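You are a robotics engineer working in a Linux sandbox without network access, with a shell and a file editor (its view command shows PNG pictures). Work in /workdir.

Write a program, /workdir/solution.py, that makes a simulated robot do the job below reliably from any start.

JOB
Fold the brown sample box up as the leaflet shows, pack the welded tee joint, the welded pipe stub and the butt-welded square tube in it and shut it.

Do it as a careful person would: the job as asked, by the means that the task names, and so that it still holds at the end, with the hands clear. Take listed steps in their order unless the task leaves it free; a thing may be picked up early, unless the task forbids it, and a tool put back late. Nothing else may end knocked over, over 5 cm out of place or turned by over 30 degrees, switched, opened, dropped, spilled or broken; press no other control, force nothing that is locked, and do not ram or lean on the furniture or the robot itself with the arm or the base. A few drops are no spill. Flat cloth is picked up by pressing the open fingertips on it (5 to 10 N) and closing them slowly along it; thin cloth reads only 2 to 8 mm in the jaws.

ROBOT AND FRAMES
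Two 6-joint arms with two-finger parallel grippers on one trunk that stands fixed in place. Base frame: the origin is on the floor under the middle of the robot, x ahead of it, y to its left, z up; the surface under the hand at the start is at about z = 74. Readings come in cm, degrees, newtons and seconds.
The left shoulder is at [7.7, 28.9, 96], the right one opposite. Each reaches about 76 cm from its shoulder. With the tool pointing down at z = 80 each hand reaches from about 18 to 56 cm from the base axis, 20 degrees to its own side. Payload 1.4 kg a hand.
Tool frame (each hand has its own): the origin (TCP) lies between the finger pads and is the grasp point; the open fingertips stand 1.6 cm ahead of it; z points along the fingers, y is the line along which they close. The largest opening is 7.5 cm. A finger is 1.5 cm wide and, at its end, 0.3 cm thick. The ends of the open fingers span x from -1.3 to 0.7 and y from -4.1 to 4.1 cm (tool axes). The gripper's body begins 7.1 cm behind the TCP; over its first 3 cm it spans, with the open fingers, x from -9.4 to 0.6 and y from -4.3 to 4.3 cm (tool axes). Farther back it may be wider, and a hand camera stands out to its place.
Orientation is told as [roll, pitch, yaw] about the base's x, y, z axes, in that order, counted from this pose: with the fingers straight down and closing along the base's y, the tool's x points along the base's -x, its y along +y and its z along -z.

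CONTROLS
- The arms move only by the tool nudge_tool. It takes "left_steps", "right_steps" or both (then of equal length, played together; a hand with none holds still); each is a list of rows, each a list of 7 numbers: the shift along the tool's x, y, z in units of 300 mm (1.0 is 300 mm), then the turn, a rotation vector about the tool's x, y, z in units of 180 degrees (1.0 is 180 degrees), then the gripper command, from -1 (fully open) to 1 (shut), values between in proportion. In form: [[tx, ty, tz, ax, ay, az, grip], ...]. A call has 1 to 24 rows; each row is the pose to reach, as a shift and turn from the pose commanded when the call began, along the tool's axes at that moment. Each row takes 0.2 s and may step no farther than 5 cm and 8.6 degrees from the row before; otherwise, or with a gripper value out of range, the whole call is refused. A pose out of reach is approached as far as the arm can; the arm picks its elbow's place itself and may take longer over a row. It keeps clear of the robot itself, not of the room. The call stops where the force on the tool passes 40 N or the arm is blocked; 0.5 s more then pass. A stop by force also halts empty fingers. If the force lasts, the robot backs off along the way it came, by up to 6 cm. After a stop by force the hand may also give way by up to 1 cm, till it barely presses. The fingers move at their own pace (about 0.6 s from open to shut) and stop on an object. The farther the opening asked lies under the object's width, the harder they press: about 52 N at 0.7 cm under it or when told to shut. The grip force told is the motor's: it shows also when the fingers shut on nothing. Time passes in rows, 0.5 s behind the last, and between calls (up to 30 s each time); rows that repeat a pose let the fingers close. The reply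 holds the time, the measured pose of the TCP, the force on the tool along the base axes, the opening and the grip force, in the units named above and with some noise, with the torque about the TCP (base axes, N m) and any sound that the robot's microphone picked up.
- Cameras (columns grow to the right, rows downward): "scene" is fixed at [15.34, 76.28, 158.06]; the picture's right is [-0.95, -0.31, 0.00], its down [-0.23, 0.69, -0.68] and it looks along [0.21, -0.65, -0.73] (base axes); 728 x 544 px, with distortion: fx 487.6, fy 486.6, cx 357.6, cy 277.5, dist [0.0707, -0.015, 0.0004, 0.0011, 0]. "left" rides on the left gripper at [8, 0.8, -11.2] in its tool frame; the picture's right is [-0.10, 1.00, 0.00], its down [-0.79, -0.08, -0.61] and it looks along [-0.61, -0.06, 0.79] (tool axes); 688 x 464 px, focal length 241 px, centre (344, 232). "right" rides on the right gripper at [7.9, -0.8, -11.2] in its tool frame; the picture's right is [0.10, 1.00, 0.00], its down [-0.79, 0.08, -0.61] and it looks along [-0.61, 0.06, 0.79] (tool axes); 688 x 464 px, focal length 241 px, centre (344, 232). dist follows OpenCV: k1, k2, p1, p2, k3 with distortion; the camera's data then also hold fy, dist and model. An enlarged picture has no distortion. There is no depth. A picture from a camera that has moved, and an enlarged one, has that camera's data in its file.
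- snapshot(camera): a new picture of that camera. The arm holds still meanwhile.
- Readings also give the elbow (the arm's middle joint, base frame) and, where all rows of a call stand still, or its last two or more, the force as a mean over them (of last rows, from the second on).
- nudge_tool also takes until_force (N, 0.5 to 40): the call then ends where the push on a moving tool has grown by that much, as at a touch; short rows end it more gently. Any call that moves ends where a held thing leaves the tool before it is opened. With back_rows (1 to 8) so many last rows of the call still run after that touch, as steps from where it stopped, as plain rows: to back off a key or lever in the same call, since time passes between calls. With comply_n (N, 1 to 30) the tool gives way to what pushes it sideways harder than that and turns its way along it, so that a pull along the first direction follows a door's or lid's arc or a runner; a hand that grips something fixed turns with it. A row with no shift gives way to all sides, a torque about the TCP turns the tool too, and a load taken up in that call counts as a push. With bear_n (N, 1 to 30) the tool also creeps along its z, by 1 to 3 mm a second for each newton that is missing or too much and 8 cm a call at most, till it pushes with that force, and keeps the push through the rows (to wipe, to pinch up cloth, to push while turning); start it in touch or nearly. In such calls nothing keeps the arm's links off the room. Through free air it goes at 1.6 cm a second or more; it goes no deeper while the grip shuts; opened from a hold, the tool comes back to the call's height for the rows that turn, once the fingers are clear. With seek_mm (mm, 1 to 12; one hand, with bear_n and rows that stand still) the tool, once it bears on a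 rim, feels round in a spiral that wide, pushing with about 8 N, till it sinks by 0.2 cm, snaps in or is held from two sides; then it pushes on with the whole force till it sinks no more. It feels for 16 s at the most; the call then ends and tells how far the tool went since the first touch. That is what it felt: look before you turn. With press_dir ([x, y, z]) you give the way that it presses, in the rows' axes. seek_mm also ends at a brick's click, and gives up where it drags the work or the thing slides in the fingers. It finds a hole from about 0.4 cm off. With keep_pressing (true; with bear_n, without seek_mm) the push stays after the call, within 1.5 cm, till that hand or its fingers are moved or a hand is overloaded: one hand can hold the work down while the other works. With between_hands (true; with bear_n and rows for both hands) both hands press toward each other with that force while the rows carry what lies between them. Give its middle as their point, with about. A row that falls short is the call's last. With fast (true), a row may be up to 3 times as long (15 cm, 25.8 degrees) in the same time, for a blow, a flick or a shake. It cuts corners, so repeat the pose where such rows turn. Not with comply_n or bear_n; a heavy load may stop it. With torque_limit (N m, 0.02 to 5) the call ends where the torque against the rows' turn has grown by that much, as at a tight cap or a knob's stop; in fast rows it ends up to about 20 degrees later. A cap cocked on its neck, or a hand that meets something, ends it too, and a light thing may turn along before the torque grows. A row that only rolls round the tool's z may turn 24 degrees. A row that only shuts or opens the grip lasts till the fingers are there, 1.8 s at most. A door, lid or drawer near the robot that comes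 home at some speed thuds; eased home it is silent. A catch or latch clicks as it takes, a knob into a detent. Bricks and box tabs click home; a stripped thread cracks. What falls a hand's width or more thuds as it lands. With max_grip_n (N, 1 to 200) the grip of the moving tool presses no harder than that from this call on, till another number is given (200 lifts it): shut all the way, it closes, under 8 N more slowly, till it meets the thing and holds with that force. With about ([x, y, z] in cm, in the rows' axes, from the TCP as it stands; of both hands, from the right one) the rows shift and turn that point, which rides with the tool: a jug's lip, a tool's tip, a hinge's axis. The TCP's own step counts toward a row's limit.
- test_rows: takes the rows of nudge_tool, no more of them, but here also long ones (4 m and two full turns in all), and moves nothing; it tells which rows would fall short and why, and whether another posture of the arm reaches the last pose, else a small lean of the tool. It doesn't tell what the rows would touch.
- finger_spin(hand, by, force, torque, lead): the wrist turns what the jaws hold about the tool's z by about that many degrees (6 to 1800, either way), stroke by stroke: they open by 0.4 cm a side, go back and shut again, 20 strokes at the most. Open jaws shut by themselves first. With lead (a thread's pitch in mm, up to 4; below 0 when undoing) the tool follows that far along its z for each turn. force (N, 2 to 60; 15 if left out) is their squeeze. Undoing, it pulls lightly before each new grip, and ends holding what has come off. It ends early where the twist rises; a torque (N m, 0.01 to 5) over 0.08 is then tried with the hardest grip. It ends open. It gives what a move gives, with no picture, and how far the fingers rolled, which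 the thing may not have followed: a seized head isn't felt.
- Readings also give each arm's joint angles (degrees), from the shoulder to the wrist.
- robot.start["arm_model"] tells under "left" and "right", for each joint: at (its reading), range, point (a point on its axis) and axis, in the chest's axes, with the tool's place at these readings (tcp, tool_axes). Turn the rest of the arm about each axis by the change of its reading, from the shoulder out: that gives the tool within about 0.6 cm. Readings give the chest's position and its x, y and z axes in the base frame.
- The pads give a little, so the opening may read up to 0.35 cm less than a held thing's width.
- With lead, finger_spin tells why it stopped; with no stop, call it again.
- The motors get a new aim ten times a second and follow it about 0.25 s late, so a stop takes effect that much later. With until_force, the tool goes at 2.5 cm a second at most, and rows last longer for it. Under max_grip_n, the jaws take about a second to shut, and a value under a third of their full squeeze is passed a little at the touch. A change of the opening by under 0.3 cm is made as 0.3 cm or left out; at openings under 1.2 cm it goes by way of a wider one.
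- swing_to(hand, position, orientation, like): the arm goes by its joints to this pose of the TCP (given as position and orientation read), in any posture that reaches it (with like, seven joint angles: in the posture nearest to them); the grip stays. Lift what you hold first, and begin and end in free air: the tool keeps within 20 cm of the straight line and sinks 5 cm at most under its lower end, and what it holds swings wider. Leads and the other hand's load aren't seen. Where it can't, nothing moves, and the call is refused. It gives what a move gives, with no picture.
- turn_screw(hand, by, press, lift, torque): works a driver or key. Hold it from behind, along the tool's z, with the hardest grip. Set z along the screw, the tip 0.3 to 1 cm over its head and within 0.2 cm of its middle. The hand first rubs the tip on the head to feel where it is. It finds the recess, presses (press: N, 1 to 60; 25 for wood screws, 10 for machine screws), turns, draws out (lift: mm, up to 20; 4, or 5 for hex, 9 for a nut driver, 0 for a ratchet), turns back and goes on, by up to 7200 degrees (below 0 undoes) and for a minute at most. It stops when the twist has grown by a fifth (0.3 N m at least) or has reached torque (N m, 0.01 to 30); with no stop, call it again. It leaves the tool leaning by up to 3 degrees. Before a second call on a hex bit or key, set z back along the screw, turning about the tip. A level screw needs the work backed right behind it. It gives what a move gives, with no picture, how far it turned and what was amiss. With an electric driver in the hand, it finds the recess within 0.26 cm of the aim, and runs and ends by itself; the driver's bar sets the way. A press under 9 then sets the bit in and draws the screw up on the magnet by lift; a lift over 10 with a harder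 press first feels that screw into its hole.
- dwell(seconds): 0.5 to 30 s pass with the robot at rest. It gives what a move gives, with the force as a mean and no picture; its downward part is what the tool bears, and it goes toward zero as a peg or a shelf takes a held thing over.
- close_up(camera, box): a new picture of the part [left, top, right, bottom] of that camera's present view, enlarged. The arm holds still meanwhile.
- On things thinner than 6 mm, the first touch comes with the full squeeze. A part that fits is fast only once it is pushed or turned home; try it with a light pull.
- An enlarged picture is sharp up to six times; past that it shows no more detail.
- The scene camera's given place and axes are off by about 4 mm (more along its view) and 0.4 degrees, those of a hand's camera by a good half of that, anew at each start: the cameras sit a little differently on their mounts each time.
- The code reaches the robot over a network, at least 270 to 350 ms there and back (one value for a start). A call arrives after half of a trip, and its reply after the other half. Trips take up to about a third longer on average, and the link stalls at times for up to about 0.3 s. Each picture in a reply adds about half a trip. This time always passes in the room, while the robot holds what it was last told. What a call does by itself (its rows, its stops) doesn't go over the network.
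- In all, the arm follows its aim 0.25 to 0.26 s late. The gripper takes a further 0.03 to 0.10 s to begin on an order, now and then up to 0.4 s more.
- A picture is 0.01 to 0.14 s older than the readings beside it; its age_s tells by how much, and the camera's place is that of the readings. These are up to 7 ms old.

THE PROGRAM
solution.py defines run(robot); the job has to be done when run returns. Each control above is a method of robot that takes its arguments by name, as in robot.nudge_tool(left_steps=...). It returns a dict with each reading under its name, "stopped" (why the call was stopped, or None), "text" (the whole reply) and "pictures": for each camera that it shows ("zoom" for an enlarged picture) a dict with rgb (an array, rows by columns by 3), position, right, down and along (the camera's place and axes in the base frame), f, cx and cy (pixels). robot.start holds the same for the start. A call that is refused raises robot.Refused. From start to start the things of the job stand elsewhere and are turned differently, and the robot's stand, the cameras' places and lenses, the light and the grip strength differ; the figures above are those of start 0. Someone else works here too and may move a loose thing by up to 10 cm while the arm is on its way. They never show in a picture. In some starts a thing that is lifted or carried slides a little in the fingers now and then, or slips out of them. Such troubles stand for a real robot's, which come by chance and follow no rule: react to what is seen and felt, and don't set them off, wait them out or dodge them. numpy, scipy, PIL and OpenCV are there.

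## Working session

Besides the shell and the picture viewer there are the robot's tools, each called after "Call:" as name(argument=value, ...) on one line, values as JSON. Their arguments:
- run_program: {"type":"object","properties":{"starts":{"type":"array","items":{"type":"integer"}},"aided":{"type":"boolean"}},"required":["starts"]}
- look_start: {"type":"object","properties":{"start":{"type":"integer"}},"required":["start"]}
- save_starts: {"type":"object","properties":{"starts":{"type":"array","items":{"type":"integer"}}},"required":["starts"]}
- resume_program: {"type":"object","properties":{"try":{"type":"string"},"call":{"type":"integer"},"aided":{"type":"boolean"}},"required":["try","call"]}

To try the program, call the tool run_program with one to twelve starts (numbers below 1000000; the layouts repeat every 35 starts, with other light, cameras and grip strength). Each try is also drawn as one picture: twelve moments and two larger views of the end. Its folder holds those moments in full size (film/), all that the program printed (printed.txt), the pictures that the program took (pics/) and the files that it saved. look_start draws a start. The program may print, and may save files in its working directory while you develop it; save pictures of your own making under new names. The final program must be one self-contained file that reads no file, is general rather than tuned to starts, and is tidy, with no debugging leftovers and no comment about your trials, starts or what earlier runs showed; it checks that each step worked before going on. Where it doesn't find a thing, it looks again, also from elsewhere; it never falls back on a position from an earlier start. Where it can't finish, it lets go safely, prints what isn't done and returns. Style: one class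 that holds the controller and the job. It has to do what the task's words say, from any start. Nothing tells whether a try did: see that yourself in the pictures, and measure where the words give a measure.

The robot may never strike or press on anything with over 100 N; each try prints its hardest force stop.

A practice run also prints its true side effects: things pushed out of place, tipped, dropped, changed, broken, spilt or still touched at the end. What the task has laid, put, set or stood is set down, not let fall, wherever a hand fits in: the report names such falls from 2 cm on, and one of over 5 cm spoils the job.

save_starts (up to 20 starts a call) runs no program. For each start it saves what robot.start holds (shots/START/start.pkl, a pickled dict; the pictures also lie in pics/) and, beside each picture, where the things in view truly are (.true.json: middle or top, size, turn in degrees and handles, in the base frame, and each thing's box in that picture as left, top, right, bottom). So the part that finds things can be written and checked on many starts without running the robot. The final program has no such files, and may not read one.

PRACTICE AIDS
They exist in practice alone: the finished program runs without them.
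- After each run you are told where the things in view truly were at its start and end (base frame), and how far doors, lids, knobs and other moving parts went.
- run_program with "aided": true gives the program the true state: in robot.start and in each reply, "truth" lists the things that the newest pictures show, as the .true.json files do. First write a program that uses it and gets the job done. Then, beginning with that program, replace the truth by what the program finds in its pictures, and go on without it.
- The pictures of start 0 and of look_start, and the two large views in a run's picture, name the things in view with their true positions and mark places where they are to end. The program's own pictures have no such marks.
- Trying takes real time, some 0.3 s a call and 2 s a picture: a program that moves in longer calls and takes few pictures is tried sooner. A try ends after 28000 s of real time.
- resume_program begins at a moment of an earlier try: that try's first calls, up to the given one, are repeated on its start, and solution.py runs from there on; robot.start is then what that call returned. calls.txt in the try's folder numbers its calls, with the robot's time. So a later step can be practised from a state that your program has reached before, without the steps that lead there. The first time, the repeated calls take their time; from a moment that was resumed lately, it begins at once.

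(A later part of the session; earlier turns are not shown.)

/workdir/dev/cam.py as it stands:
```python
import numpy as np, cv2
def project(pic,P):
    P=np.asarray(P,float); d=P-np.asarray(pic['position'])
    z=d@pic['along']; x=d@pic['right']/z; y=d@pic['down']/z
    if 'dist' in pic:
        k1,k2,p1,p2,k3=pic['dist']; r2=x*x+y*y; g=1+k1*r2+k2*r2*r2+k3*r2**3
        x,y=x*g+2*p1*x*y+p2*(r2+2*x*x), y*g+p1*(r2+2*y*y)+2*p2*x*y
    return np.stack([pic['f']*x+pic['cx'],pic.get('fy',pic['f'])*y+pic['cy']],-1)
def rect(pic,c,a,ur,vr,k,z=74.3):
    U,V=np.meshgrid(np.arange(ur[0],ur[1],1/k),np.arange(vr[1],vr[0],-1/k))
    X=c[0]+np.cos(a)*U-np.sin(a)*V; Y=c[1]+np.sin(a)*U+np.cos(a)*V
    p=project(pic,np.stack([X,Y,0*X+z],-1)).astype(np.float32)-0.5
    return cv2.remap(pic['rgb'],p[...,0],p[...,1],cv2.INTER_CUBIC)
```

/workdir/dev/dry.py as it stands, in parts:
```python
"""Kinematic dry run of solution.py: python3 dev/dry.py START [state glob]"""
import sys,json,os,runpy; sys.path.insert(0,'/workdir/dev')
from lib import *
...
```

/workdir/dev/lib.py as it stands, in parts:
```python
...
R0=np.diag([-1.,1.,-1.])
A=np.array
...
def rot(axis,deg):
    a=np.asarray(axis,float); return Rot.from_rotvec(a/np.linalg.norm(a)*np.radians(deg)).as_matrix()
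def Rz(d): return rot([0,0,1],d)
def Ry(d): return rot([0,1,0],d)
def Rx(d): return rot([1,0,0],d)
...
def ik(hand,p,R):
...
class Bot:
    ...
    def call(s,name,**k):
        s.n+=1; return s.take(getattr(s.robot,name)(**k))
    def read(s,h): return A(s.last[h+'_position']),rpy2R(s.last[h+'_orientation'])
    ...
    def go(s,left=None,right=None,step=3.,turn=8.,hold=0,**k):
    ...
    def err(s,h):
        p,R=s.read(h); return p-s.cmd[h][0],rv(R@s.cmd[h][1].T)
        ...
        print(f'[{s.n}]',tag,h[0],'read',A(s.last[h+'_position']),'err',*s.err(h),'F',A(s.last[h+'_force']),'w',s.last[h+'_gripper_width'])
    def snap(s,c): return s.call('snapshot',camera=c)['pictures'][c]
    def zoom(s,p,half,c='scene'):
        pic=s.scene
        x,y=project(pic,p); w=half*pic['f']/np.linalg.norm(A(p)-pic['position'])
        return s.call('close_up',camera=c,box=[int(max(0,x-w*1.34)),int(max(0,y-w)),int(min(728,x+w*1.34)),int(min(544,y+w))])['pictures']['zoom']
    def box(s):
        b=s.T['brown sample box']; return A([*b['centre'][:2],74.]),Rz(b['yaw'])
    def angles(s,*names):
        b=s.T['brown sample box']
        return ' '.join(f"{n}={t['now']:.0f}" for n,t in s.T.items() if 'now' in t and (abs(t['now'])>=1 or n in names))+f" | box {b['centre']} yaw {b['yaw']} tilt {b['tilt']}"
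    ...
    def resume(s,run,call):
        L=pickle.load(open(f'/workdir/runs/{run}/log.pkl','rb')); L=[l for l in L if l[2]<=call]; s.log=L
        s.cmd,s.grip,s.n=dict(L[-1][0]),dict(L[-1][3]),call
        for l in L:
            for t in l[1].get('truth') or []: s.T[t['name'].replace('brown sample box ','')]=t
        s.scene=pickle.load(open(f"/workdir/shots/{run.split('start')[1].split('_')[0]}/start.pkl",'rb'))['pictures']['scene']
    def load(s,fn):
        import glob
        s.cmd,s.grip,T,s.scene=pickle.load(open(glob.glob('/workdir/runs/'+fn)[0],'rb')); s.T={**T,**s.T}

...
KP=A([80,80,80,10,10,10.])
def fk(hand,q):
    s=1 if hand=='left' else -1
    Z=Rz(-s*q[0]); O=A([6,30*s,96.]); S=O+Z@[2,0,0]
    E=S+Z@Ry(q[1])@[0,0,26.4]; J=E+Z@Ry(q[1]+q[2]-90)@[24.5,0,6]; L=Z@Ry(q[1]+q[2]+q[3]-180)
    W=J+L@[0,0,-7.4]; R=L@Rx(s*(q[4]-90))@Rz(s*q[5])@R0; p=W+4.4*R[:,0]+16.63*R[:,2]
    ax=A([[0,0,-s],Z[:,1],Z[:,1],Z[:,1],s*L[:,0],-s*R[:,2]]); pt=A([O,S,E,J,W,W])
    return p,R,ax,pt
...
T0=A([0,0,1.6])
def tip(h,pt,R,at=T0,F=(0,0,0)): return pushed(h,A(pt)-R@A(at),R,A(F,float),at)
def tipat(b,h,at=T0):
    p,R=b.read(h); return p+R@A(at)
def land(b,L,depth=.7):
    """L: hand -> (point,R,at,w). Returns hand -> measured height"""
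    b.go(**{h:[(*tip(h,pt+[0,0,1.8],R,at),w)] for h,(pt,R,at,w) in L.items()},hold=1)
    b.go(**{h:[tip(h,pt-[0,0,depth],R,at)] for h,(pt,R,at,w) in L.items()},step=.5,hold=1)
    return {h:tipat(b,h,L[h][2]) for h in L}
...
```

```bash
cd /workdir; cat >> dev/lib.py <<'E'

def wrench(b,h,about):
    """force (N) and moment (Nm, about point) that the hand puts on the world, from joint lag"""
    p,R=b.read(h); q,_=ik(h,p,R); qc,_=ik(h,*b.cmd[h]); _,_,ax,pt=fk(h,q)
    J=np.c_[np.cross(ax,(A(about)-pt)/100),ax]; w=np.linalg.solve(J,KP*np.radians(qc-q)); return w[:3],w[3:]
E
cat > solution.py <<'E'
import sys; sys.path.insert(0,'/workdir/dev')
from lib import *
def run(robot):
    b=Bot(robot); b.resume('017_start13',25)
    o,Q=b.box()
    P=lambda u,v,h: o+Q@[u,v,h]
    H=P(-10.15,4,.15)
    def pose(th,d=3.4,off=0):
        R=Q@Ry(th-90)@Rx(-25)@Rz(-90)@R0
        return H+Q@Ry(th-90)@[off,0,d],R
    def rep(t):
        F,M=wrench(b,'left',H)
        print(b.n,t,'e',Q.T@b.err('left')[1],'F',F,'M',M,A(b.last['left_force']),A(b.last['left_torque']),b.angles('left side'))
    rep(0)
    b.go(right=[([35,-25,95],R0)])
    H=H-[2,0,0]
    for th in (90,80,70,60,50,40,60,80,100,110,120,130):
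        b.go(left=[pose(th)],turn=4,hold=2); rep(th)
    b.zoom(P(-10,0,0),14)
    for th in (120,110,100,90,80):
        b.go(left=[pose(th)],turn=4,hold=2); rep(th)
    b.go(left=[(*pose(80),7.5)],hold=5); rep('open')
E
```

```text
(no output)
```

Call:
resume_program(try="017_start13", call=25, aided=true)

```text
start 13: the program ran to its end; ended at 95 s after 20 calls; force stops 0; side effects: none; picture: runs/018_start13/film.png
truly, at the start (base frame, cm): brown sample box middle [52.3, 3.7, 74.1], turned 29.0 degrees; welded tee joint middle [38.1, -26.2, 75.3], turned 75.0 degrees; brown sample box inside top [52.2, 3.8, 74.3], turned 29.0 degrees; welded pipe stub middle [50.8, -27.3, 75.3], turned -44.0 degrees; butt-welded square tube middle [65.4, -27.0, 75.2], turned 91.0 degrees; brown sample box left back ear middle [35.6, 7.4, 74.1], turned to 0.0 degrees (shut 90.0, open 0.0); brown sample box left lid wing middle [31.2, 17.7, 74.1], turned to 0.0 degrees (shut 90.0, open 0.0); brown sample box left side middle [41.0, -2.5, 74.1], turned to 0.0 degrees (shut 90.0, open 0.0); brown sample box back wall middle [46.8, 13.6, 74.1], turned to -0.0 degrees (shut 90.0, open 0.0); brown sample box lid middle [41.7, 23.1, 74.1], turned to -0.0 degrees (shut 90.0, open 0.0); brown sample box left front ear middle [46.5, -12.3, 74.1], turned to -0.0 degrees (shut 90.0, open 0.0); brown sample box lid flap middle [36.7, 32.2, 74.1], turned to 0.0 degrees (shut 90.0, open 0.0); brown sample box front wall middle [57.7, -6.2, 74.1], turned to -0.0 degrees (shut 90.0, open 0.0); brown sample box right back ear middle [58.1, 19.7, 74.1], turned to 0.0 degrees (shut 90.0, open 0.0); brown sample box right lid wing middle [51.8, 29.0, 74.1],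 turned to 0.0 degrees (shut 90.0, open 0.0); brown sample box wall top middle [59.2, -8.9, 74.1], turned to -0.0 degrees (shut 90.0, open 0.0)
truly, at the end (base frame, cm): brown sample box middle [45.5, -1.6, 74.1], turned -6.0 degrees; welded tee joint middle [38.1, -26.2, 75.3], turned 75.0 degrees; brown sample box inside top [45.5, -1.4, 74.3], turned -6.0 degrees; welded pipe stub middle [50.8, -27.3, 75.3], turned -44.0 degrees; butt-welded square tube middle [65.4, -27.0, 75.2], turned 91.0 degrees; brown sample box left back ear middle [35.6, 10.9, 76.6], turned to -0.3 degrees (shut 90.0, open 0.0); brown sample box left side middle [34.4, -0.3, 76.6], turned to 67.2 degrees (shut 90.0, open 0.0); brown sample box back wall middle [46.7, 9.7, 74.2], turned to 0.0 degrees (shut 90.0, open 0.0); brown sample box left front ear middle [33.1, -11.5, 76.6], turned to 0.4 degrees (shut 90.0, open 0.0); brown sample box left lid wing middle [36.2, 22.1, 74.2], turned to 0.1 degrees (shut 90.0, open 0.0); brown sample box lid middle [47.9, 20.4, 74.2], turned to -0.0 degrees (shut 90.0, open 0.0); brown sample box front wall middle [44.2, -12.8, 74.2], turned to 0.3 degrees (shut 90.0, open 0.0); brown sample box inner wall middle [43.6, -18.7, 74.2], turned to 0.0 degrees (shut 90.0, open 0.0); brown sample box wall top middle [43.9, -15.8, 74.2], turned to 0.1 degrees (shut 90.0, open 0.0); brown sample box right back ear middle [59.4, 8.2, 74.2], turned to 1.1 degrees (shut 90.0, open 0.0); brown sample box right side middle [58.2, -3.0, 74.2], turned to 0.2 degrees (shut 90.0, open 0.0)
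truly, parts that move: brown sample box left back ear turns from 90 (shut) to 0 (open) degrees: 0 at the start, -0.3 to 0 on the way, -0.3 at the end; brown sample box left lid wing turns from 90 (shut) to 0 (open) degrees: 0 at the start, 0 to 0.1 on the way, 0.1 at the end; brown sample box left side turns from 90 (shut) to 0 (open) degrees: 0 at the start, 0 to 124.9 on the way, 67.2 at the end; brown sample box back wall turns from 90 (shut) to 0 (open) degrees: -0 at the start, -1.4 to 1.8 on the way, 0 at the end; brown sample box lid turns from 90 (shut) to 0 (open) degrees: -0 at the start, -0.1 to 0.1 on the way, -0 at the end; brown sample box left front ear turns from 90 (shut) to 0 (open) degrees: -0 at the start, -0 to 0.5 on the way, 0.4 at the end; brown sample box lid flap turns from 90 (shut) to 0 (open) degrees: 0 at the start, 0 to 0 on the way, 0 at the end; brown sample box front wall turns from 90 (shut) to 0 (open) degrees: -0 at the start, -0 to 1 on the way, 0.3 at the end
13  0.   -0.01] left side=46 right back ear=1 | box [46.4, 0.1, 74.2] yaw -4.0 tilt 0
WARN call 32 gap 27.6 margin 19 plat 0.5
32 40 e [-1.57 -0.41  0.13] F [-1.34 -3.8  -6.89] M [ 0.2  -1.43  0.67] [0.1 0.8 1.5] [-0.13  0.03 -0.07] left side=37 right back ear=1 | box [46.2, 0.3, 74.2] yaw -4.0 tilt 0
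33 60 e [-1.54 -2.88  0.59] F [ 3.05 -3.89 -3.47] M [0.86 0.7  0.21] [ 0.6 -0.4  0.7] [-0.15 -0.13  0.04] left side=54 right back ear=1 | box [46.5, -0.2, 74.1] yaw -4.0 tilt 0
34 80 e [-1.22 -4.24  0.25] F [ 5.77 -5.86 -8.55] M [ 1.14  1.52 -0.11] [-2.5  1.9  5.9] [ 0.22 -0.24  0.18] left side=72 right back ear=1 | box [46.7, -0.5, 74.2] yaw -5.0 tilt 0
35 100 e [-1.19 -5.15  0.27] F [  5.65  -4.25 -10.2 ] M [ 0.77  2.27 -0.58] [-1.1  0.2  7.8] [ 0.36 -0.21  0.13] left side=91 right back ear=1 | box [46.7, -0.6, 74.3] yaw -6.0 tilt 1
36 110 e [-1.75 -5.46  0.31] F [  6.36  -4.4  -10.4 ] M [ 0.92  2.92 -0.91] [-0.1 -0.4  9. ] [ 0.43 -0.25  0.02] left side=100 back wall=1 right back ear=1 | box [46.7, -0.6, 74.3] yaw -6.0 tilt 1
37 120 e [-1.91 -5.97  0.49] F [  9.9   -5.15 -10.43] M [ 1.12  4.38 -1.62] [ 2.3 -0.3  8.8] [ 0.35 -0.29 -0.04] left side=110 back wall=1 right back ear=1 | box [46.7, -0.6, 74.4] yaw -6.0 tilt 1
38 130 e [-0.79 -1.22  0.85] F [15.01 -6.63 -8.7 ] M [ 1.17  5.01 -2.18] [ 0.2 -0.2  7.5] [ 0.26 -0.09 -0.1 ] left side=125 right back ear=1 | box [43.8, 0.0, 74.2] yaw -6.0 tilt 0
40 120 e [-1.77 -0.05  1.22] F [ 0.36 -2.53 -8.44] M [ 0.45  0.68 -0.27] [2.4 0.1 7.6] [ 0.12 -0.08 -0.07] left side=117 right back ear=1 | box [43.9, 0.0, 74.1] yaw -6.0 tilt 0
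41 110 e [-2.41  0.98  1.21] F [-4.38 -2.66 -9.25] M [ 0.34 -1.06  0.37] [1.7 1.8 7.9] [-0.12  0.1  -0.04] left side=108 right back ear=1 | box [43.9, 0.0, 74.1] yaw -6.0 tilt 0
42 100 e [-2.75  1.45  0.74] F [ -0.83  -5.56 -10.77] M [ 1.01 -0.43  0.16] [ 1.   2.7 10.2] [-0.22  0.11 -0.06] left side=99 right back ear=1 | box [43.9, 0.0, 74.1] yaw -6.0 tilt 0
43 90 e [-3.4   0.88  0.15] F [  3.48  -6.86 -11.81] M [1.5  0.39 0.01] [-0.8  3.8 11.2] [-0.3   0.12 -0.14] left side=88 right back ear=1 | box [44.2, -0.6, 74.1] yaw -6.0 tilt 0
44 80 e [-3.97 -1.49 -1.04] F [ 1.29 -3.81 -9.  ] M [ 0.88 -0.2   0.31] [-0.5  0.9  7.3] [-0.12  0.09 -0.03] left side=76 right back ear=1 | box [45.5, -1.6, 74.1] yaw -6.0 tilt 0
45 open e [-0.69 -0.93 -0.01] F [ 3.94 -4.41 -3.02] M [ 1.08  0.99 -0.03] [-0.4  0.1  0.9] [-0.08  0.01 -0.03] left side=67 right back ear=1 | box [45.5, -1.6, 74.1] yaw -6.0 tilt 0
```

```bash
cd /workdir; head -c 1300 runs/018_start13/printed.txt | cut -c1-200; cat > solution.py <<'E'
import sys; sys.path.insert(0,'/workdir/dev')
from lib import *
def run(robot):
    b=Bot(robot); b.resume('018_start13',38)
    def rep(t): print(b.n,t,b.last['t'],b.err('left')[1],A(b.last['left_force']),A(b.last['left_torque']),b.angles('left side'))
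    for i in range(3):
        b.call('dwell',seconds=20); rep('dwell')
    o,Q=b.box()
    P=lambda u,v,h: o+Q@[u,v,h]
    p,R=b.cmd['left']; H=P(-10.15,4,.15)
    def pose(a): 
        M=rot(Q[:,1],a); return H+M@(p-H),M@R
    b.go(left=[pose(-15),pose(-30),pose(-40)]); rep('back')
    b.go(left=[(*pose(-40),7.5)],hold=5); rep('open')
    b.call('dwell',seconds=30); rep('dwell')
E
```

```text
25 0 e [ 0.06 -5.89 -0.24] F [  7.08  -7.91 -10.62] M [ 1.29  2.1  -0.09] [-1.6  1.3  8.2] [ 0.46 -0.27 -0.08] left side=80 | box [46.4, 1.3, 74.2] yaw -3.0 tilt 1
27 90 e [ 0.09 -3.81  1.47] F [  6.91  -6.62 -11.26] M [ 1.07  2.09 -0.55] [-2.1  2.5  9.3] [ 0.1  -0.23  0.18] left side=83 right back ear=1 | box [46.6, 0.6, 74.1] yaw -4.0 tilt 0
28 80 e [-0.87 -3.2   1.24] F [  3.21  -6.5  -10.37] M [ 0.98  0.62 -0.03] [-1.7  2.6  7.3] [ 0.06 -0.1   0.1 ] left side=74 right back ear=1 | box [46.8, 0.4, 74.1] yaw -4.0 tilt 0
29 70 e [-1.31 -3.05  0.88] F [ 1.32 -5.76 -7.98] M [ 0.88 -0.    0.27] [-0.3  1.4  3.6] [-0.05 -0.07  0.05] left side=64 right back ear=1 | box [46.9, 0.2, 74.1] yaw -4.0 tilt 0
30 60 e [-1.72 -2.35  0.51] F [ 0.9  -6.58 -5.77] M [ 1.19 -0.09  0.64] [ 1.2 -0.9  2.3] [-0.06 -0.03  0.02] left side=55 right back ear=1 | box [46.6, 0.1, 74.1] yaw -4.0 tilt 0
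31 50 e [-1.71 -1.46  0.35] F [-0.48 -4.31 -4.29] M [ 0.68 -0.47  0.62] [0.4 1.3 2. ] [-0.13  0.   -0.01] left side=46 right back ear=1 | box [46.4, 0.1, 74.2] yaw -4.0 tilt 0
WARN call 32 gap 27.6 margin 19 plat 0.5
32 40 e [-1.57 -0.41  0.13] F [-1.34 -3.8  -6.89] M [ 0.2  -1.43  0.67] [0.1 0.8 1.5] [-0.13  0.03 -0.07] left side=37 right back ear=1 | box [46.2, 0.3, 74.2] yaw -4.0 tilt 0
33 60 e [-1.54 -2.88 
```

Call:
resume_program(try="018_start13", call=38, aided=true)

```text
start 13: the program ran to its end; ended at 181 s after 6 calls; force stops 0; side effects: none; picture: runs/019_start13/film.png
truly, at the start (base frame, cm): brown sample box middle [52.3, 3.7, 74.1], turned 29.0 degrees; welded tee joint middle [38.1, -26.2, 75.3], turned 75.0 degrees; brown sample box inside top [52.2, 3.8, 74.3], turned 29.0 degrees; welded pipe stub middle [50.8, -27.3, 75.3], turned -44.0 degrees; butt-welded square tube middle [65.4, -27.0, 75.2], turned 91.0 degrees; brown sample box left back ear middle [35.6, 7.4, 74.1], turned to 0.0 degrees (shut 90.0, open 0.0); brown sample box left lid wing middle [31.2, 17.7, 74.1], turned to 0.0 degrees (shut 90.0, open 0.0); brown sample box left side middle [41.0, -2.5, 74.1], turned to 0.0 degrees (shut 90.0, open 0.0); brown sample box back wall middle [46.8, 13.6, 74.1], turned to -0.0 degrees (shut 90.0, open 0.0); brown sample box lid middle [41.7, 23.1, 74.1], turned to -0.0 degrees (shut 90.0, open 0.0); brown sample box left front ear middle [46.5, -12.3, 74.1], turned to -0.0 degrees (shut 90.0, open 0.0); brown sample box lid flap middle [36.7, 32.2, 74.1], turned to 0.0 degrees (shut 90.0, open 0.0); brown sample box front wall middle [57.7, -6.2, 74.1], turned to -0.0 degrees (shut 90.0, open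 0.0); brown sample box right back ear middle [58.1, 19.7, 74.1], turned to 0.0 degrees (shut 90.0, open 0.0); brown sample box right lid wing middle [51.8, 29.0, 74.1], turned to 0.0 degrees (shut 90.0, open 0.0); brown sample box wall top middle [59.2, -8.9, 74.1], turned to -0.0 degrees (shut 90.0, open 0.0)
truly, at the end (base frame, cm): brown sample box middle [43.7, 0.0, 74.1], turned -6.0 degrees; welded tee joint middle [38.1, -26.2, 75.3], turned 75.0 degrees; brown sample box inside top [43.8, 0.2, 74.3], turned -6.0 degrees; welded pipe stub middle [50.8, -27.3, 75.3], turned -44.0 degrees; butt-welded square tube middle [65.4, -27.0, 75.2], turned 91.0 degrees; brown sample box left side middle [32.9, 1.2, 76.7], turned to 74.5 degrees (shut 90.0, open 0.0); brown sample box left back ear middle [34.2, 12.4, 76.7], turned to -0.3 degrees (shut 90.0, open 0.0); brown sample box back wall middle [45.0, 11.2, 74.2], turned to 0.0 degrees (shut 90.0, open 0.0); brown sample box left front ear middle [31.7, -10.0, 76.7], turned to 0.4 degrees (shut 90.0, open 0.0); brown sample box left lid wing middle [34.5, 23.6, 74.2], turned to 0.1 degrees (shut 90.0, open 0.0); brown sample box front wall middle [42.5, -11.3, 74.2], turned to 0.3 degrees (shut 90.0, open 0.0); brown sample box lid middle [46.2, 22.0, 74.2], turned to -0.0 degrees (shut 90.0, open 0.0); brown sample box wall top middle [42.2, -14.2, 74.2], turned to 0.1 degrees (shut 90.0, open 0.0); brown sample box inner wall middle [41.8, -17.2, 74.2], turned to 0.0 degrees (shut 90.0, open 0.0); brown sample box right side middle [56.5, -1.4, 74.2], turned to 0.2 degrees (shut 90.0, open 0.0); brown sample box right back ear middle [57.7, 9.8, 74.2], turned to 1.2 degrees (shut 90.0, open 0.0)
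truly, parts that move: brown sample box left back ear turns from 90 (shut) to 0 (open) degrees: 0 at the start, -0.3 to 0 on the way, -0.3 at the end; brown sample box left lid wing turns from 90 (shut) to 0 (open) degrees: 0 at the start, 0 to 0.1 on the way, 0.1 at the end; brown sample box left side turns from 90 (shut) to 0 (open) degrees: 0 at the start, 0 to 125.8 on the way, 74.5 at the end; brown sample box back wall turns from 90 (shut) to 0 (open) degrees: -0 at the start, -0.8 to 1.4 on the way, 0 at the end; brown sample box lid turns from 90 (shut) to 0 (open) degrees: -0 at the start, -0.1 to 0.1 on the way, -0 at the end; brown sample box left front ear turns from 90 (shut) to 0 (open) degrees: -0 at the start, -0 to 0.4 on the way, 0.4 at the end; brown sample box lid flap turns from 90 (shut) to 0 (open) degrees: 0 at the start, 0 to 0 on the way, 0 at the end; brown sample box front wall turns from 90 (shut) to 0 (open) degrees: -0 at the start, -0 to 0.5 on the way, 0.3 at the end
39 dwell 103.6 [-0.92 -0.91  0.95] [ 0.3 -0.4  5.9] [ 0.18 -0.11 -0.02] left side=125 right back ear=1 | box [43.8, 0.0, 74.1] yaw -6.0 tilt 0
40 dwell 124.5 [-1.08 -0.66  1.15] [ 1.3 -0.2  6.6] [ 0.1  -0.11 -0.04] left side=126 right back ear=1 | box [43.7, 0.0, 74.1] yaw -6.0 tilt 0
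41 dwell 145.3 [-1.22 -0.5   1.28] [ 0.6 -0.5  6.2] [ 0.08 -0.08 -0.04] left side=126 right back ear=1 | box [43.7, 0.0, 74.1] yaw -6.0 tilt 0
42 back 147.4 [-2.37  1.94  0.41] [ 0.4  2.  11.2] [-0.15  0.17 -0.11] left side=89 right back ear=1 | box [43.7, 0.0, 74.1] yaw -6.0 tilt 0
43 open 149.9 [-0.29 -0.29  0.34] [ 0.5 -0.3  0. ] [0.01 0.06 0.  ] left side=74 right back ear=1 | box [43.7, 0.0, 74.1] yaw -6.0 tilt 0
44 dwell 180.7 [-0.19 -0.21  0.29] [ 0.  -0.3  0. ] [-0.03  0.07 -0.02] left side=74 right back ear=1 | box [43.7, 0.0, 74.1] yaw -6.0 tilt 0
```

```bash
cd /workdir
cat > solution.py <<'E'
import sys; sys.path.insert(0,'/workdir/dev')
from lib import *
def run(robot):
    b=Bot(robot); b.scene=robot.start['pictures']['scene']
    o,Q=b.box()
    P=lambda u,v,h: o+Q@[u,v,h]
    RL=Rz(-20)@Ry(-30)@R0
    b.go(left=[(*tip('left',P(10.5,0,8),RL),0)])
    z=land(b,{'left':(P(10.5,0,.3),RL,T0,0)})['left']; b.go(left=[tip('left',z,RL,T0,(0,0,-12))],step=1)
    at=(0,3.75,1.6)
    for t in (15,30,45,55):
        b.snap('scene'); o,Q=b.box()
        R=Q@Ry(-t)@Rz(90)@R0
        f=lambda u,h,F=(0,0,0): tip('right',P(u,0,h),R,at,Q@A(F))
        def rep(s):
            x=Q.T@(tipat(b,'right',at)-o); print(b.n,t,s,x,'side z',b.T['left side']['centre'][2],b.T['left side']['now'],b.T['brown sample box']['centre'],b.T['brown sample box']['yaw']); return x
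        b.go(right=[(*f(-17.5,5),7.5)])
        land(b,{'right':(P(-17.5,0,0),R,at,7.5)}); h=rep('land')[2]
        b.go(right=[f(-15.4,h,(5,0,-2))],step=.5,hold=1); u=rep('push')[0]
        b.go(right=[f(u,h+.3,(4,0,.5))],step=.3,hold=1); rep('lift')
        b.go(right=[f(u,h+.8,(4,0,1))],step=.3,hold=1); rep('lift')
        b.go(right=[f(u+1.5,h+.8,(1,0,1))],step=.3,hold=1); rep('in')
        b.go(right=[f(-18.5,h+.8),f(-18.5,4)],step=1)
E
python dev/dry.py 13 | grep WARN
```

```text
(no output)
```

Call:
run_program(starts=[13], aided=true)

```text
start 13: the program ran to its end; ended at 84 s after 40 calls; force stops 0; side effects: sample box is still touched; sample box right side is still touched; picture: runs/020_start13/film.png
truly, at the start (base frame, cm): brown sample box middle [52.3, 3.7, 74.1], turned 29.0 degrees; welded tee joint middle [38.1, -26.2, 75.3], turned 75.0 degrees; brown sample box inside top [52.2, 3.8, 74.3], turned 29.0 degrees; welded pipe stub middle [50.8, -27.3, 75.3], turned -44.0 degrees; butt-welded square tube middle [65.4, -27.0, 75.2], turned 91.0 degrees; brown sample box left back ear middle [35.6, 7.4, 74.1], turned to 0.0 degrees (shut 90.0, open 0.0); brown sample box left lid wing middle [31.2, 17.7, 74.1], turned to 0.0 degrees (shut 90.0, open 0.0); brown sample box left side middle [41.0, -2.5, 74.1], turned to 0.0 degrees (shut 90.0, open 0.0); brown sample box back wall middle [46.8, 13.6, 74.1], turned to -0.0 degrees (shut 90.0, open 0.0); brown sample box lid middle [41.7, 23.1, 74.1], turned to -0.0 degrees (shut 90.0, open 0.0); brown sample box left front ear middle [46.5, -12.3, 74.1], turned to -0.0 degrees (shut 90.0, open 0.0); brown sample box lid flap middle [36.7, 32.2, 74.1], turned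 to 0.0 degrees (shut 90.0, open 0.0); brown sample box front wall middle [57.7, -6.2, 74.1], turned to -0.0 degrees (shut 90.0, open 0.0); brown sample box right back ear middle [58.1, 19.7, 74.1], turned to 0.0 degrees (shut 90.0, open 0.0); brown sample box right lid wing middle [51.8, 29.0, 74.1], turned to 0.0 degrees (shut 90.0, open 0.0); brown sample box wall top middle [59.2, -8.9, 74.1], turned to -0.0 degrees (shut 90.0, open 0.0)
truly, at the end (base frame, cm): brown sample box middle [52.5, 3.7, 74.2], turned 29.0 degrees; welded tee joint middle [38.1, -26.2, 75.3], turned 75.0 degrees; brown sample box inside top [52.4, 3.9, 74.3], turned 29.0 degrees; welded pipe stub middle [50.8, -27.3, 75.3], turned -44.0 degrees; brown sample box right side middle [63.7, 10.0, 74.2], turned to 0.1 degrees (shut 90.0, open 0.0); brown sample box left side middle [41.3, -2.5, 74.2], turned to -0.0 degrees (shut 90.0, open 0.0); brown sample box right back ear middle [58.3, 19.8, 74.2], turned to 0.0 degrees (shut 90.0, open 0.0); brown sample box right front ear middle [69.2, 0.1, 74.2], turned to -0.0 degrees (shut 90.0, open 0.0); brown sample box left front ear middle [46.8, -12.3, 74.2], turned to 0.0 degrees (shut 90.0, open 0.0); brown sample box back wall middle [47.0, 13.6, 74.2], turned to 0.0 degrees (shut 90.0, open 0.0); brown sample box left back ear middle [35.9, 7.4, 74.2], turned to 0.1 degrees (shut 90.0, open 0.0); brown sample box front wall middle [58.0, -6.2, 74.2], turned to 0.0 degrees (shut 90.0, open 0.0); brown sample box wall top middle [59.5, -8.8, 74.2], turned to -0.0 degrees (shut 90.0, open 0.0); brown sample box inner wall middle [60.9, -11.4, 74.2], turned to -0.0 degrees (shut 90.0, open 0.0); brown sample box right lid wing middle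 [51.9, 29.1, 74.2], turned to 0.2 degrees (shut 90.0, open 0.0); brown sample box lid middle [41.8, 23.1, 74.2], turned to -0.0 degrees (shut 90.0, open 0.0)
truly, parts that move: brown sample box left back ear turns from 90 (shut) to 0 (open) degrees: 0 at the start, 0 to 0.1 on the way, 0.1 at the end; brown sample box left lid wing turns from 90 (shut) to 0 (open) degrees: 0 at the start, 0 to 0 on the way, 0 at the end; brown sample box left side turns from 90 (shut) to 0 (open) degrees: 0 at the start, -0.1 to 0 on the way, -0 at the end; brown sample box back wall turns from 90 (shut) to 0 (open) degrees: -0 at the start, -0 to 0.1 on the way, 0 at the end; brown sample box lid turns from 90 (shut) to 0 (open) degrees: -0 at the start, -0 to -0 on the way, -0 at the end; brown sample box left front ear turns from 90 (shut) to 0 (open) degrees: -0 at the start, -0 to -0 on the way, 0 at the end; brown sample box lid flap turns from 90 (shut) to 0 (open) degrees: 0 at the start, 0 to 0 on the way, 0 at the end; brown sample box front wall turns from 90 (shut) to 0 (open) degrees: -0 at the start, -0 to -0 on the way, 0 at the end
8 15 land [-17.38  -0.03  -0.13] side z 74.2 -0.0 [52.3, 3.7, 74.1] 29.0
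9 15 push [-15.34   0.16  -0.01] side z 74.2 -0.0 [52.4, 3.7, 74.1] 29.0
10 15 lift [-15.31   0.15   0.12] side z 74.2 -0.0 [52.4, 3.7, 74.2] 29.0
11 15 lift [-12.2    0.81   2.03] side z 74.2 -0.1 [52.4, 3.7, 74.2] 29.0
12 15 in [-12.55   0.22   1.5 ] side z 74.2 -0.1 [52.4, 3.7, 74.2] 29.0
17 30 land [-17.36   0.12   0.07] side z 74.2 -0.1 [52.4, 3.7, 74.2] 29.0
18 30 push [-12.38   0.68   1.71] side z 74.2 -0.1 [52.4, 3.7, 74.2] 29.0
19 30 lift [-8.99  0.6   2.68] side z 74.2 -0.1 [52.4, 3.7, 74.2] 29.0
20 30 lift [-8.99  0.59  2.84] side z 74.2 -0.1 [52.4, 3.7, 74.2] 29.0
21 30 in [-9.54  0.24  1.97] side z 74.2 -0.1 [52.4, 3.7, 74.2] 29.0
26 45 land [-17.56  -0.09   0.2 ] side z 74.2 -0.1 [52.4, 3.7, 74.2] 29.0
27 45 push [-13.1    0.78   2.02] side z 74.2 -0.1 [52.4, 3.7, 74.2] 29.0
28 45 lift [-10.31   0.82   3.08] side z 74.2 -0.1 [52.4, 3.7, 74.2] 29.0
29 45 lift [-10.23   0.6    3.44] side z 74.2 -0.1 [52.4, 3.7, 74.2] 29.0
30 45 in [-10.46   0.32   2.23] side z 74.2 -0.1 [52.4, 3.7, 74.2] 29.0
35 55 land [-17.34   0.08   0.38] side z 74.2 -0.1 [52.4, 3.7, 74.2] 29.0
36 55 push [-15.23   0.42   0.7 ] side z 74.1 -0.1 [52.5, 3.7, 74.1] 29.0
37 55 lift [-15.17   0.33   0.83] side z 74.2 -0.1 [52.5, 3.7, 74.2] 29.0
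38 55 lift [-12.91   0.72   3.49] side z 74.2 -0.0 [52.5, 3.7, 74.2] 29.0
39 55 in [-12.75   0.3    2.43] side z 74.2 -0.0 [52.5, 3.7, 74.2] 29.0
```

```bash
cd /workdir; cat > solution.py <<'E'
import sys; sys.path.insert(0,'/workdir/dev')
from lib import *
def run(robot):
    b=Bot(robot); b.resume('020_start13',4)
    at=(0,3.75,1.6)
    for t in (3,20,40):
        b.snap('scene'); o,Q=b.box()
        P=lambda u,v,h: o+Q@[u,v,h]
        R=Q@Ry(-t)@Rz(90)@R0
        f=lambda u,h,F=(0,0,0): tip('right',P(u,0,h),R,at,Q@A(F))
        def rep(s):
            x=Q.T@(tipat(b,'right',at)-o); print(b.n,t,s,x[[0,2]],b.T['left side']['centre'][2],b.T['left side']['now'],A(b.last['right_force'])); return x
        b.go(right=[(*f(-17.,5),7.5)])
        land(b,{'right':(P(-17.,0,0),R,at,7.5)}); h=rep('land')[2]
        b.go(right=[f(-17,h,(0,0,-4)),f(-15.0,h,(1.5,0,-4))],step=.4,hold=1); u,_,h=rep('touch')
        b.go(right=[f(u,h,(4,0,-3))],step=.4,hold=1); u,_,h=rep('push')
        b.zoom(P(-15,0,0),5)
        for k in range(10):
            b.go(right=[f(u,h+max(0,k-4)*.15,(4,0,min(.5,-2+k*.6)))],step=.2,hold=1)
            if rep(k)[0]>u+1.5: break
        b.go(right=[f(u,3),f(-18.5,4)],step=1)
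E
```

```text
(no output)
```

Call:
resume_program(try="020_start13", call=4, aided=true)

```text
start 13: the program ran to its end; ended at 72 s after 36 calls; force stops 0; side effects: sample box is still touched; sample box right side is still touched; picture: runs/021_start13/film.png
truly, at the start (base frame, cm): brown sample box middle [52.3, 3.7, 74.1], turned 29.0 degrees; welded tee joint middle [38.1, -26.2, 75.3], turned 75.0 degrees; brown sample box inside top [52.2, 3.8, 74.3], turned 29.0 degrees; welded pipe stub middle [50.8, -27.3, 75.3], turned -44.0 degrees; butt-welded square tube middle [65.4, -27.0, 75.2], turned 91.0 degrees; brown sample box left back ear middle [35.6, 7.4, 74.1], turned to 0.0 degrees (shut 90.0, open 0.0); brown sample box left lid wing middle [31.2, 17.7, 74.1], turned to 0.0 degrees (shut 90.0, open 0.0); brown sample box left side middle [41.0, -2.5, 74.1], turned to 0.0 degrees (shut 90.0, open 0.0); brown sample box back wall middle [46.8, 13.6, 74.1], turned to -0.0 degrees (shut 90.0, open 0.0); brown sample box lid middle [41.7, 23.1, 74.1], turned to -0.0 degrees (shut 90.0, open 0.0); brown sample box left front ear middle [46.5, -12.3, 74.1], turned to -0.0 degrees (shut 90.0, open 0.0); brown sample box lid flap middle [36.7, 32.2, 74.1], turned to 0.0 degrees (shut 90.0, open 0.0); brown sample box front wall middle [57.7, -6.2, 74.1], turned to -0.0 degrees (shut 90.0, open 0.0); brown sample box right back ear middle [58.1, 19.7, 74.1], turned to 0.0 degrees (shut 90.0, open 0.0); brown sample box right lid wing middle [51.8, 29.0, 74.1], turned to 0.0 degrees (shut 90.0, open 0.0); brown sample box wall top middle [59.2, -8.9, 74.1], turned to -0.0 degrees (shut 90.0, open 0.0)
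truly, at the end (base frame, cm): brown sample box middle [52.4, 3.7, 74.2], turned 29.0 degrees; welded tee joint middle [38.1, -26.2, 75.3], turned 75.0 degrees; brown sample box inside top [52.3, 3.8, 74.3], turned 29.0 degrees; welded pipe stub middle [50.8, -27.3, 75.3], turned -44.0 degrees; brown sample box right side middle [63.6, 9.8, 74.1], turned to 0.1 degrees (shut 90.0, open 0.0); brown sample box left side middle [41.1, -2.5, 74.2], turned to -0.1 degrees (shut 90.0, open 0.0); brown sample box right back ear middle [58.2, 19.7, 74.2], turned to 0.0 degrees (shut 90.0, open 0.0); brown sample box right front ear middle [69.0, 0.0, 74.2], turned to 0.0 degrees (shut 90.0, open 0.0); brown sample box left front ear middle [46.5, -12.3, 74.2], turned to -0.0 degrees (shut 90.0, open 0.0); brown sample box left back ear middle [35.7, 7.4, 74.2], turned to 0.0 degrees (shut 90.0, open 0.0); brown sample box back wall middle [46.9, 13.6, 74.2], turned to 0.0 degrees (shut 90.0, open 0.0); brown sample box front wall middle [57.8, -6.2, 74.2], turned to 0.0 degrees (shut 90.0, open 0.0); brown sample box wall top middle [59.2, -8.9, 74.2], turned to -0.0 degrees (shut 90.0, open 0.0); brown sample box inner wall middle [60.7, -11.4, 74.2], turned to -0.0 degrees (shut 90.0, open 0.0); brown sample box right lid wing middle [51.9, 29.0, 74.2], turned to 0.5 degrees (shut 90.0, open 0.0); brown sample box lid middle [41.7, 23.1, 74.2], turned to -0.0 degrees (shut 90.0, open 0.0)
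truly, parts that move: brown sample box left back ear turns from 90 (shut) to 0 (open) degrees: 0 at the start, 0 to 0 on the way, 0 at the end; brown sample box left lid wing turns from 90 (shut) to 0 (open) degrees: 0 at the start, 0 to 0 on the way, 0 at the end; brown sample box left side turns from 90 (shut) to 0 (open) degrees: 0 at the start, -0.2 to 0.7 on the way, -0.1 at the end; brown sample box back wall turns from 90 (shut) to 0 (open) degrees: -0 at the start, -0 to 0.2 on the way, 0 at the end; brown sample box lid turns from 90 (shut) to 0 (open) degrees: -0 at the start, -0 to -0 on the way, -0 at the end; brown sample box left front ear turns from 90 (shut) to 0 (open) degrees: -0 at the start, -0.1 to -0 on the way, -0 at the end; brown sample box lid flap turns from 90 (shut) to 0 (open) degrees: 0 at the start, 0 to 0 on the way, 0 at the end; brown sample box front wall turns from 90 (shut) to 0 (open) degrees: -0 at the start, -0 to -0 on the way, 0 at the end
8 3 land [-16.86  -0.27] 74.2 -0.0 [-0.7 -1.4  2.4]
9 3 touch [-15.57  -0.18] 74.2 0.0 [0.3 2.4 1.9]
10 3 push [-15.46  -0.25] 74.2 -0.0 [-2.4 -0.2  2.4]
12 3 0 [-15.46  -0.25] 74.2 -0.0 [-5.6 -3.7  1.9]
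13 3 1 [-15.44  -0.23] 74.2 -0.0 [-5.  -3.6  0.3]
14 3 2 [-15.43  -0.2 ] 74.2 0.0 [-5.2 -3.8  0.4]
15 3 3 [-15.43  -0.17] 74.2 -0.0 [-1.4 -0.9  0.2]
16 3 4 [-15.43  -0.17] 74.2 -0.0 [-4.6 -3.4  0.7]
17 3 5 [-15.42  -0.16] 74.2 -0.0 [-1.6 -0.8 -0.5]
18 3 6 [-15.42  -0.12] 74.2 0.1 [-4.2 -3.4 -1. ]
19 3 7 [-15.42  -0.09] 74.2 0.1 [-3.5 -2.3 -1.5]
20 3 8 [-15.39   0.02] 74.3 0.2 [-1.8 -0.9 -1.5]
21 3 9 [-15.4    0.17] 74.4 0.3 [-3.5 -1.1 -0.4]
26 20 land [-16.87  -0.07] 74.2 0.7 [-1.4 -0.4  4.1]
27 20 touch [-16.81  -0.15] 74.2 0.7 [-5.4 -2.   6.5]
28 20 push [-15.44   0.25] 74.2 -0.2 [-1.5 -0.9  2.3]
30 20 0 [-12.57   1.23] 74.2 -0.1 [ 3.4  4.2 -0.9]
35 40 land [-16.9    0.18] 74.2 -0.1 [-3.8 -2.5  8.8]
36 40 touch [-16.85   0.08] 74.2 -0.1 [-9.4 -3.8 11.5]
37 40 push [-15.34   1.02] 74.2 -0.1 [-0.8  0.2  1.2]
39 40 0 [-13.61   2.  ] 74.2 -0.1 [-0.6  0.8 -0.1]
```

```bash
cd /workdir
cat > dev/top.py <<'E'
import sys,pickle; sys.path.insert(0,'/workdir/dev')
from cam import *
ims=[]
for n in map(int,sys.argv[1:]):
    s=pickle.load(open(f'/workdir/shots/{n}/start.pkl','rb')); k=3
    im=rect(s['pictures']['scene'],(0,0),np.pi/2,(-75,55),(-95,-5),k,74.)[::-1,::-1].copy()
    for x in range(10,100,10): cv2.line(im,(0,(95-x)*k),(6 if x%50 else 400,(95-x)*k),(255,255,0),1)
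    for y in range(-50,80,10): cv2.line(im,((55-y)*k+20*k,0),((55-y)*k+20*k,6 if y else 300),(255,255,0),1)
    cv2.putText(im,str(n),(8,20),0,.6,(255,0,0),2); ims.append(im)
while len(ims)%3: ims.append(ims[0]*0)
cv2.imwrite('/workdir/pics/top.png',np.vstack([np.hstack(ims[i:i+3]) for i in range(0,len(ims),3)])[...,::-1])
E
python - <<'E'
import re
s=open('/workdir/dev/top.py').read()
s=s.replace("""im=rect(s['pictures']['scene'],(0,0),np.pi/2,(-75,55),(-95,-5),k,74.)[::-1,::-1].copy()""","""im=rect(s['pictures']['scene'],(0,0),-np.pi/2,(-75,55),(5,95),k,74.).copy()""").replace("(55-y)*k+20*k","(75-y)*k")
open('/workdir/dev/top.py','w').write(s)
E
python dev/top.py 1 11 25 26 9 13 18 10 32 2 24 8
```

```text
(no output)
```

View /workdir/pics/top.png

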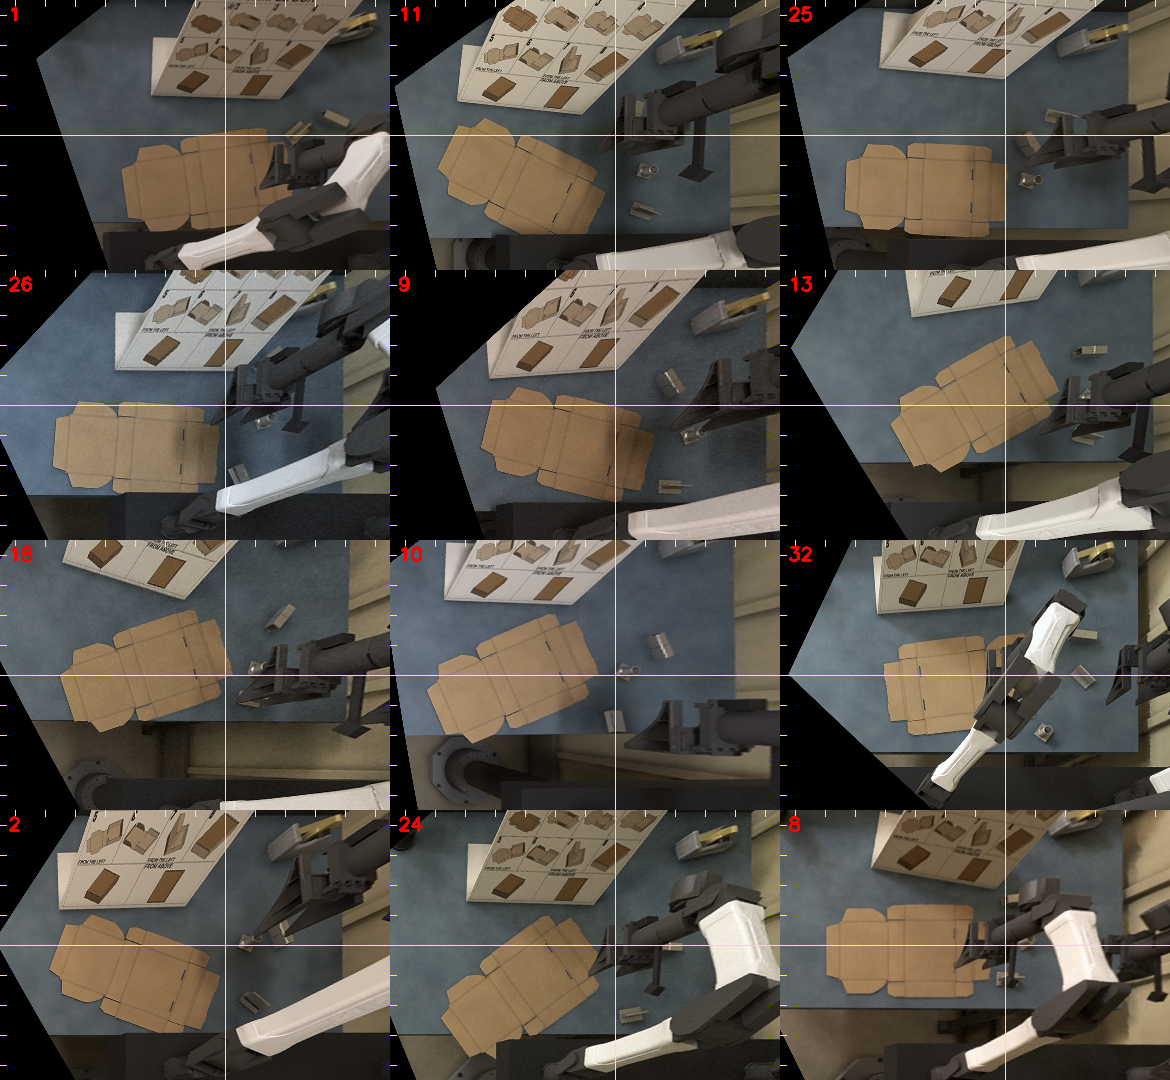

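```bash
cd /workdir
cat > solution.py <<'E'
import sys; sys.path.insert(0,'/workdir/dev')
from lib import *
def run(robot):
    b=Bot(robot); b.scene=robot.start['pictures']['scene']; h='left'
    b.go(right=[([30,-30,95],R0)])
    for s,name in ((-1,'left side'),(1,'right side')):
        b.snap('scene'); o,Q=b.box()
        P=lambda u,v,z: o+Q@[u,v,z]
        Rf=lambda phi: Q@Ry(-s*phi)@Rz(-90)@R0
        I=P(s*8.7,3,.3); at=lambda w:(0,-s*w/2,1.6)
        def rep(t):
            print(b.n,t,Q.T@(tipat(b,h,at(b.last['left_gripper_width']))-o),Q.T@b.err(h)[1],A(b.last['left_force']),b.last['left_gripper_width'],b.last['left_gripper_force'],b.angles(name))
        b.go(left=[(*tip(h,I+[0,0,9],Rf(-2.3),at(7.5)),7.5)])
        z=land(b,{h:(I,Rf(-2.3),at(7.5),7.5)})[h]; rep('land')
        b.go(left=[tip(h,z,Rf(-2.3),at(7.5),(0,0,-15))],step=.7,hold=1); rep('press')
        b.go(left=[(None,None,5.5)],hold=7,max_grip_n=8); rep('close')
        w=b.last['left_gripper_width']; z=tipat(b,h,at(w))
        for phi in (3,8,15,25,35,45):
            b.go(left=[(*tip(h,z,Rf(phi),at(w),(0,0,-15)),4.5)],turn=2,hold=1); rep(phi); w=b.last['left_gripper_width']
        b.zoom(I,10)
        b.go(left=[(*tip(h,z,Rf(45),at(7.5),(0,0,-3)),7.5),tip(h,z+[0,0,8],Rf(45),at(7.5)),tip(h,z+[0,0,10],Rf(0),at(7.5))]); rep('off')
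E
python dev/dry.py 15 | grep WARN
```

```text
WARN call 15 gap 23.5 margin 0 plat 1.7
WARN call 17 gap 23.5 margin -4 plat 4.4
WARN call 18 gap 25.4 margin 0 plat 29.2
WARN call 19 gap 26.3 margin 0 plat 30.0
WARN call 20 gap 26.5 margin 0 plat 30.4
WARN call 21 gap 27.2 margin 0 plat 31.8
```

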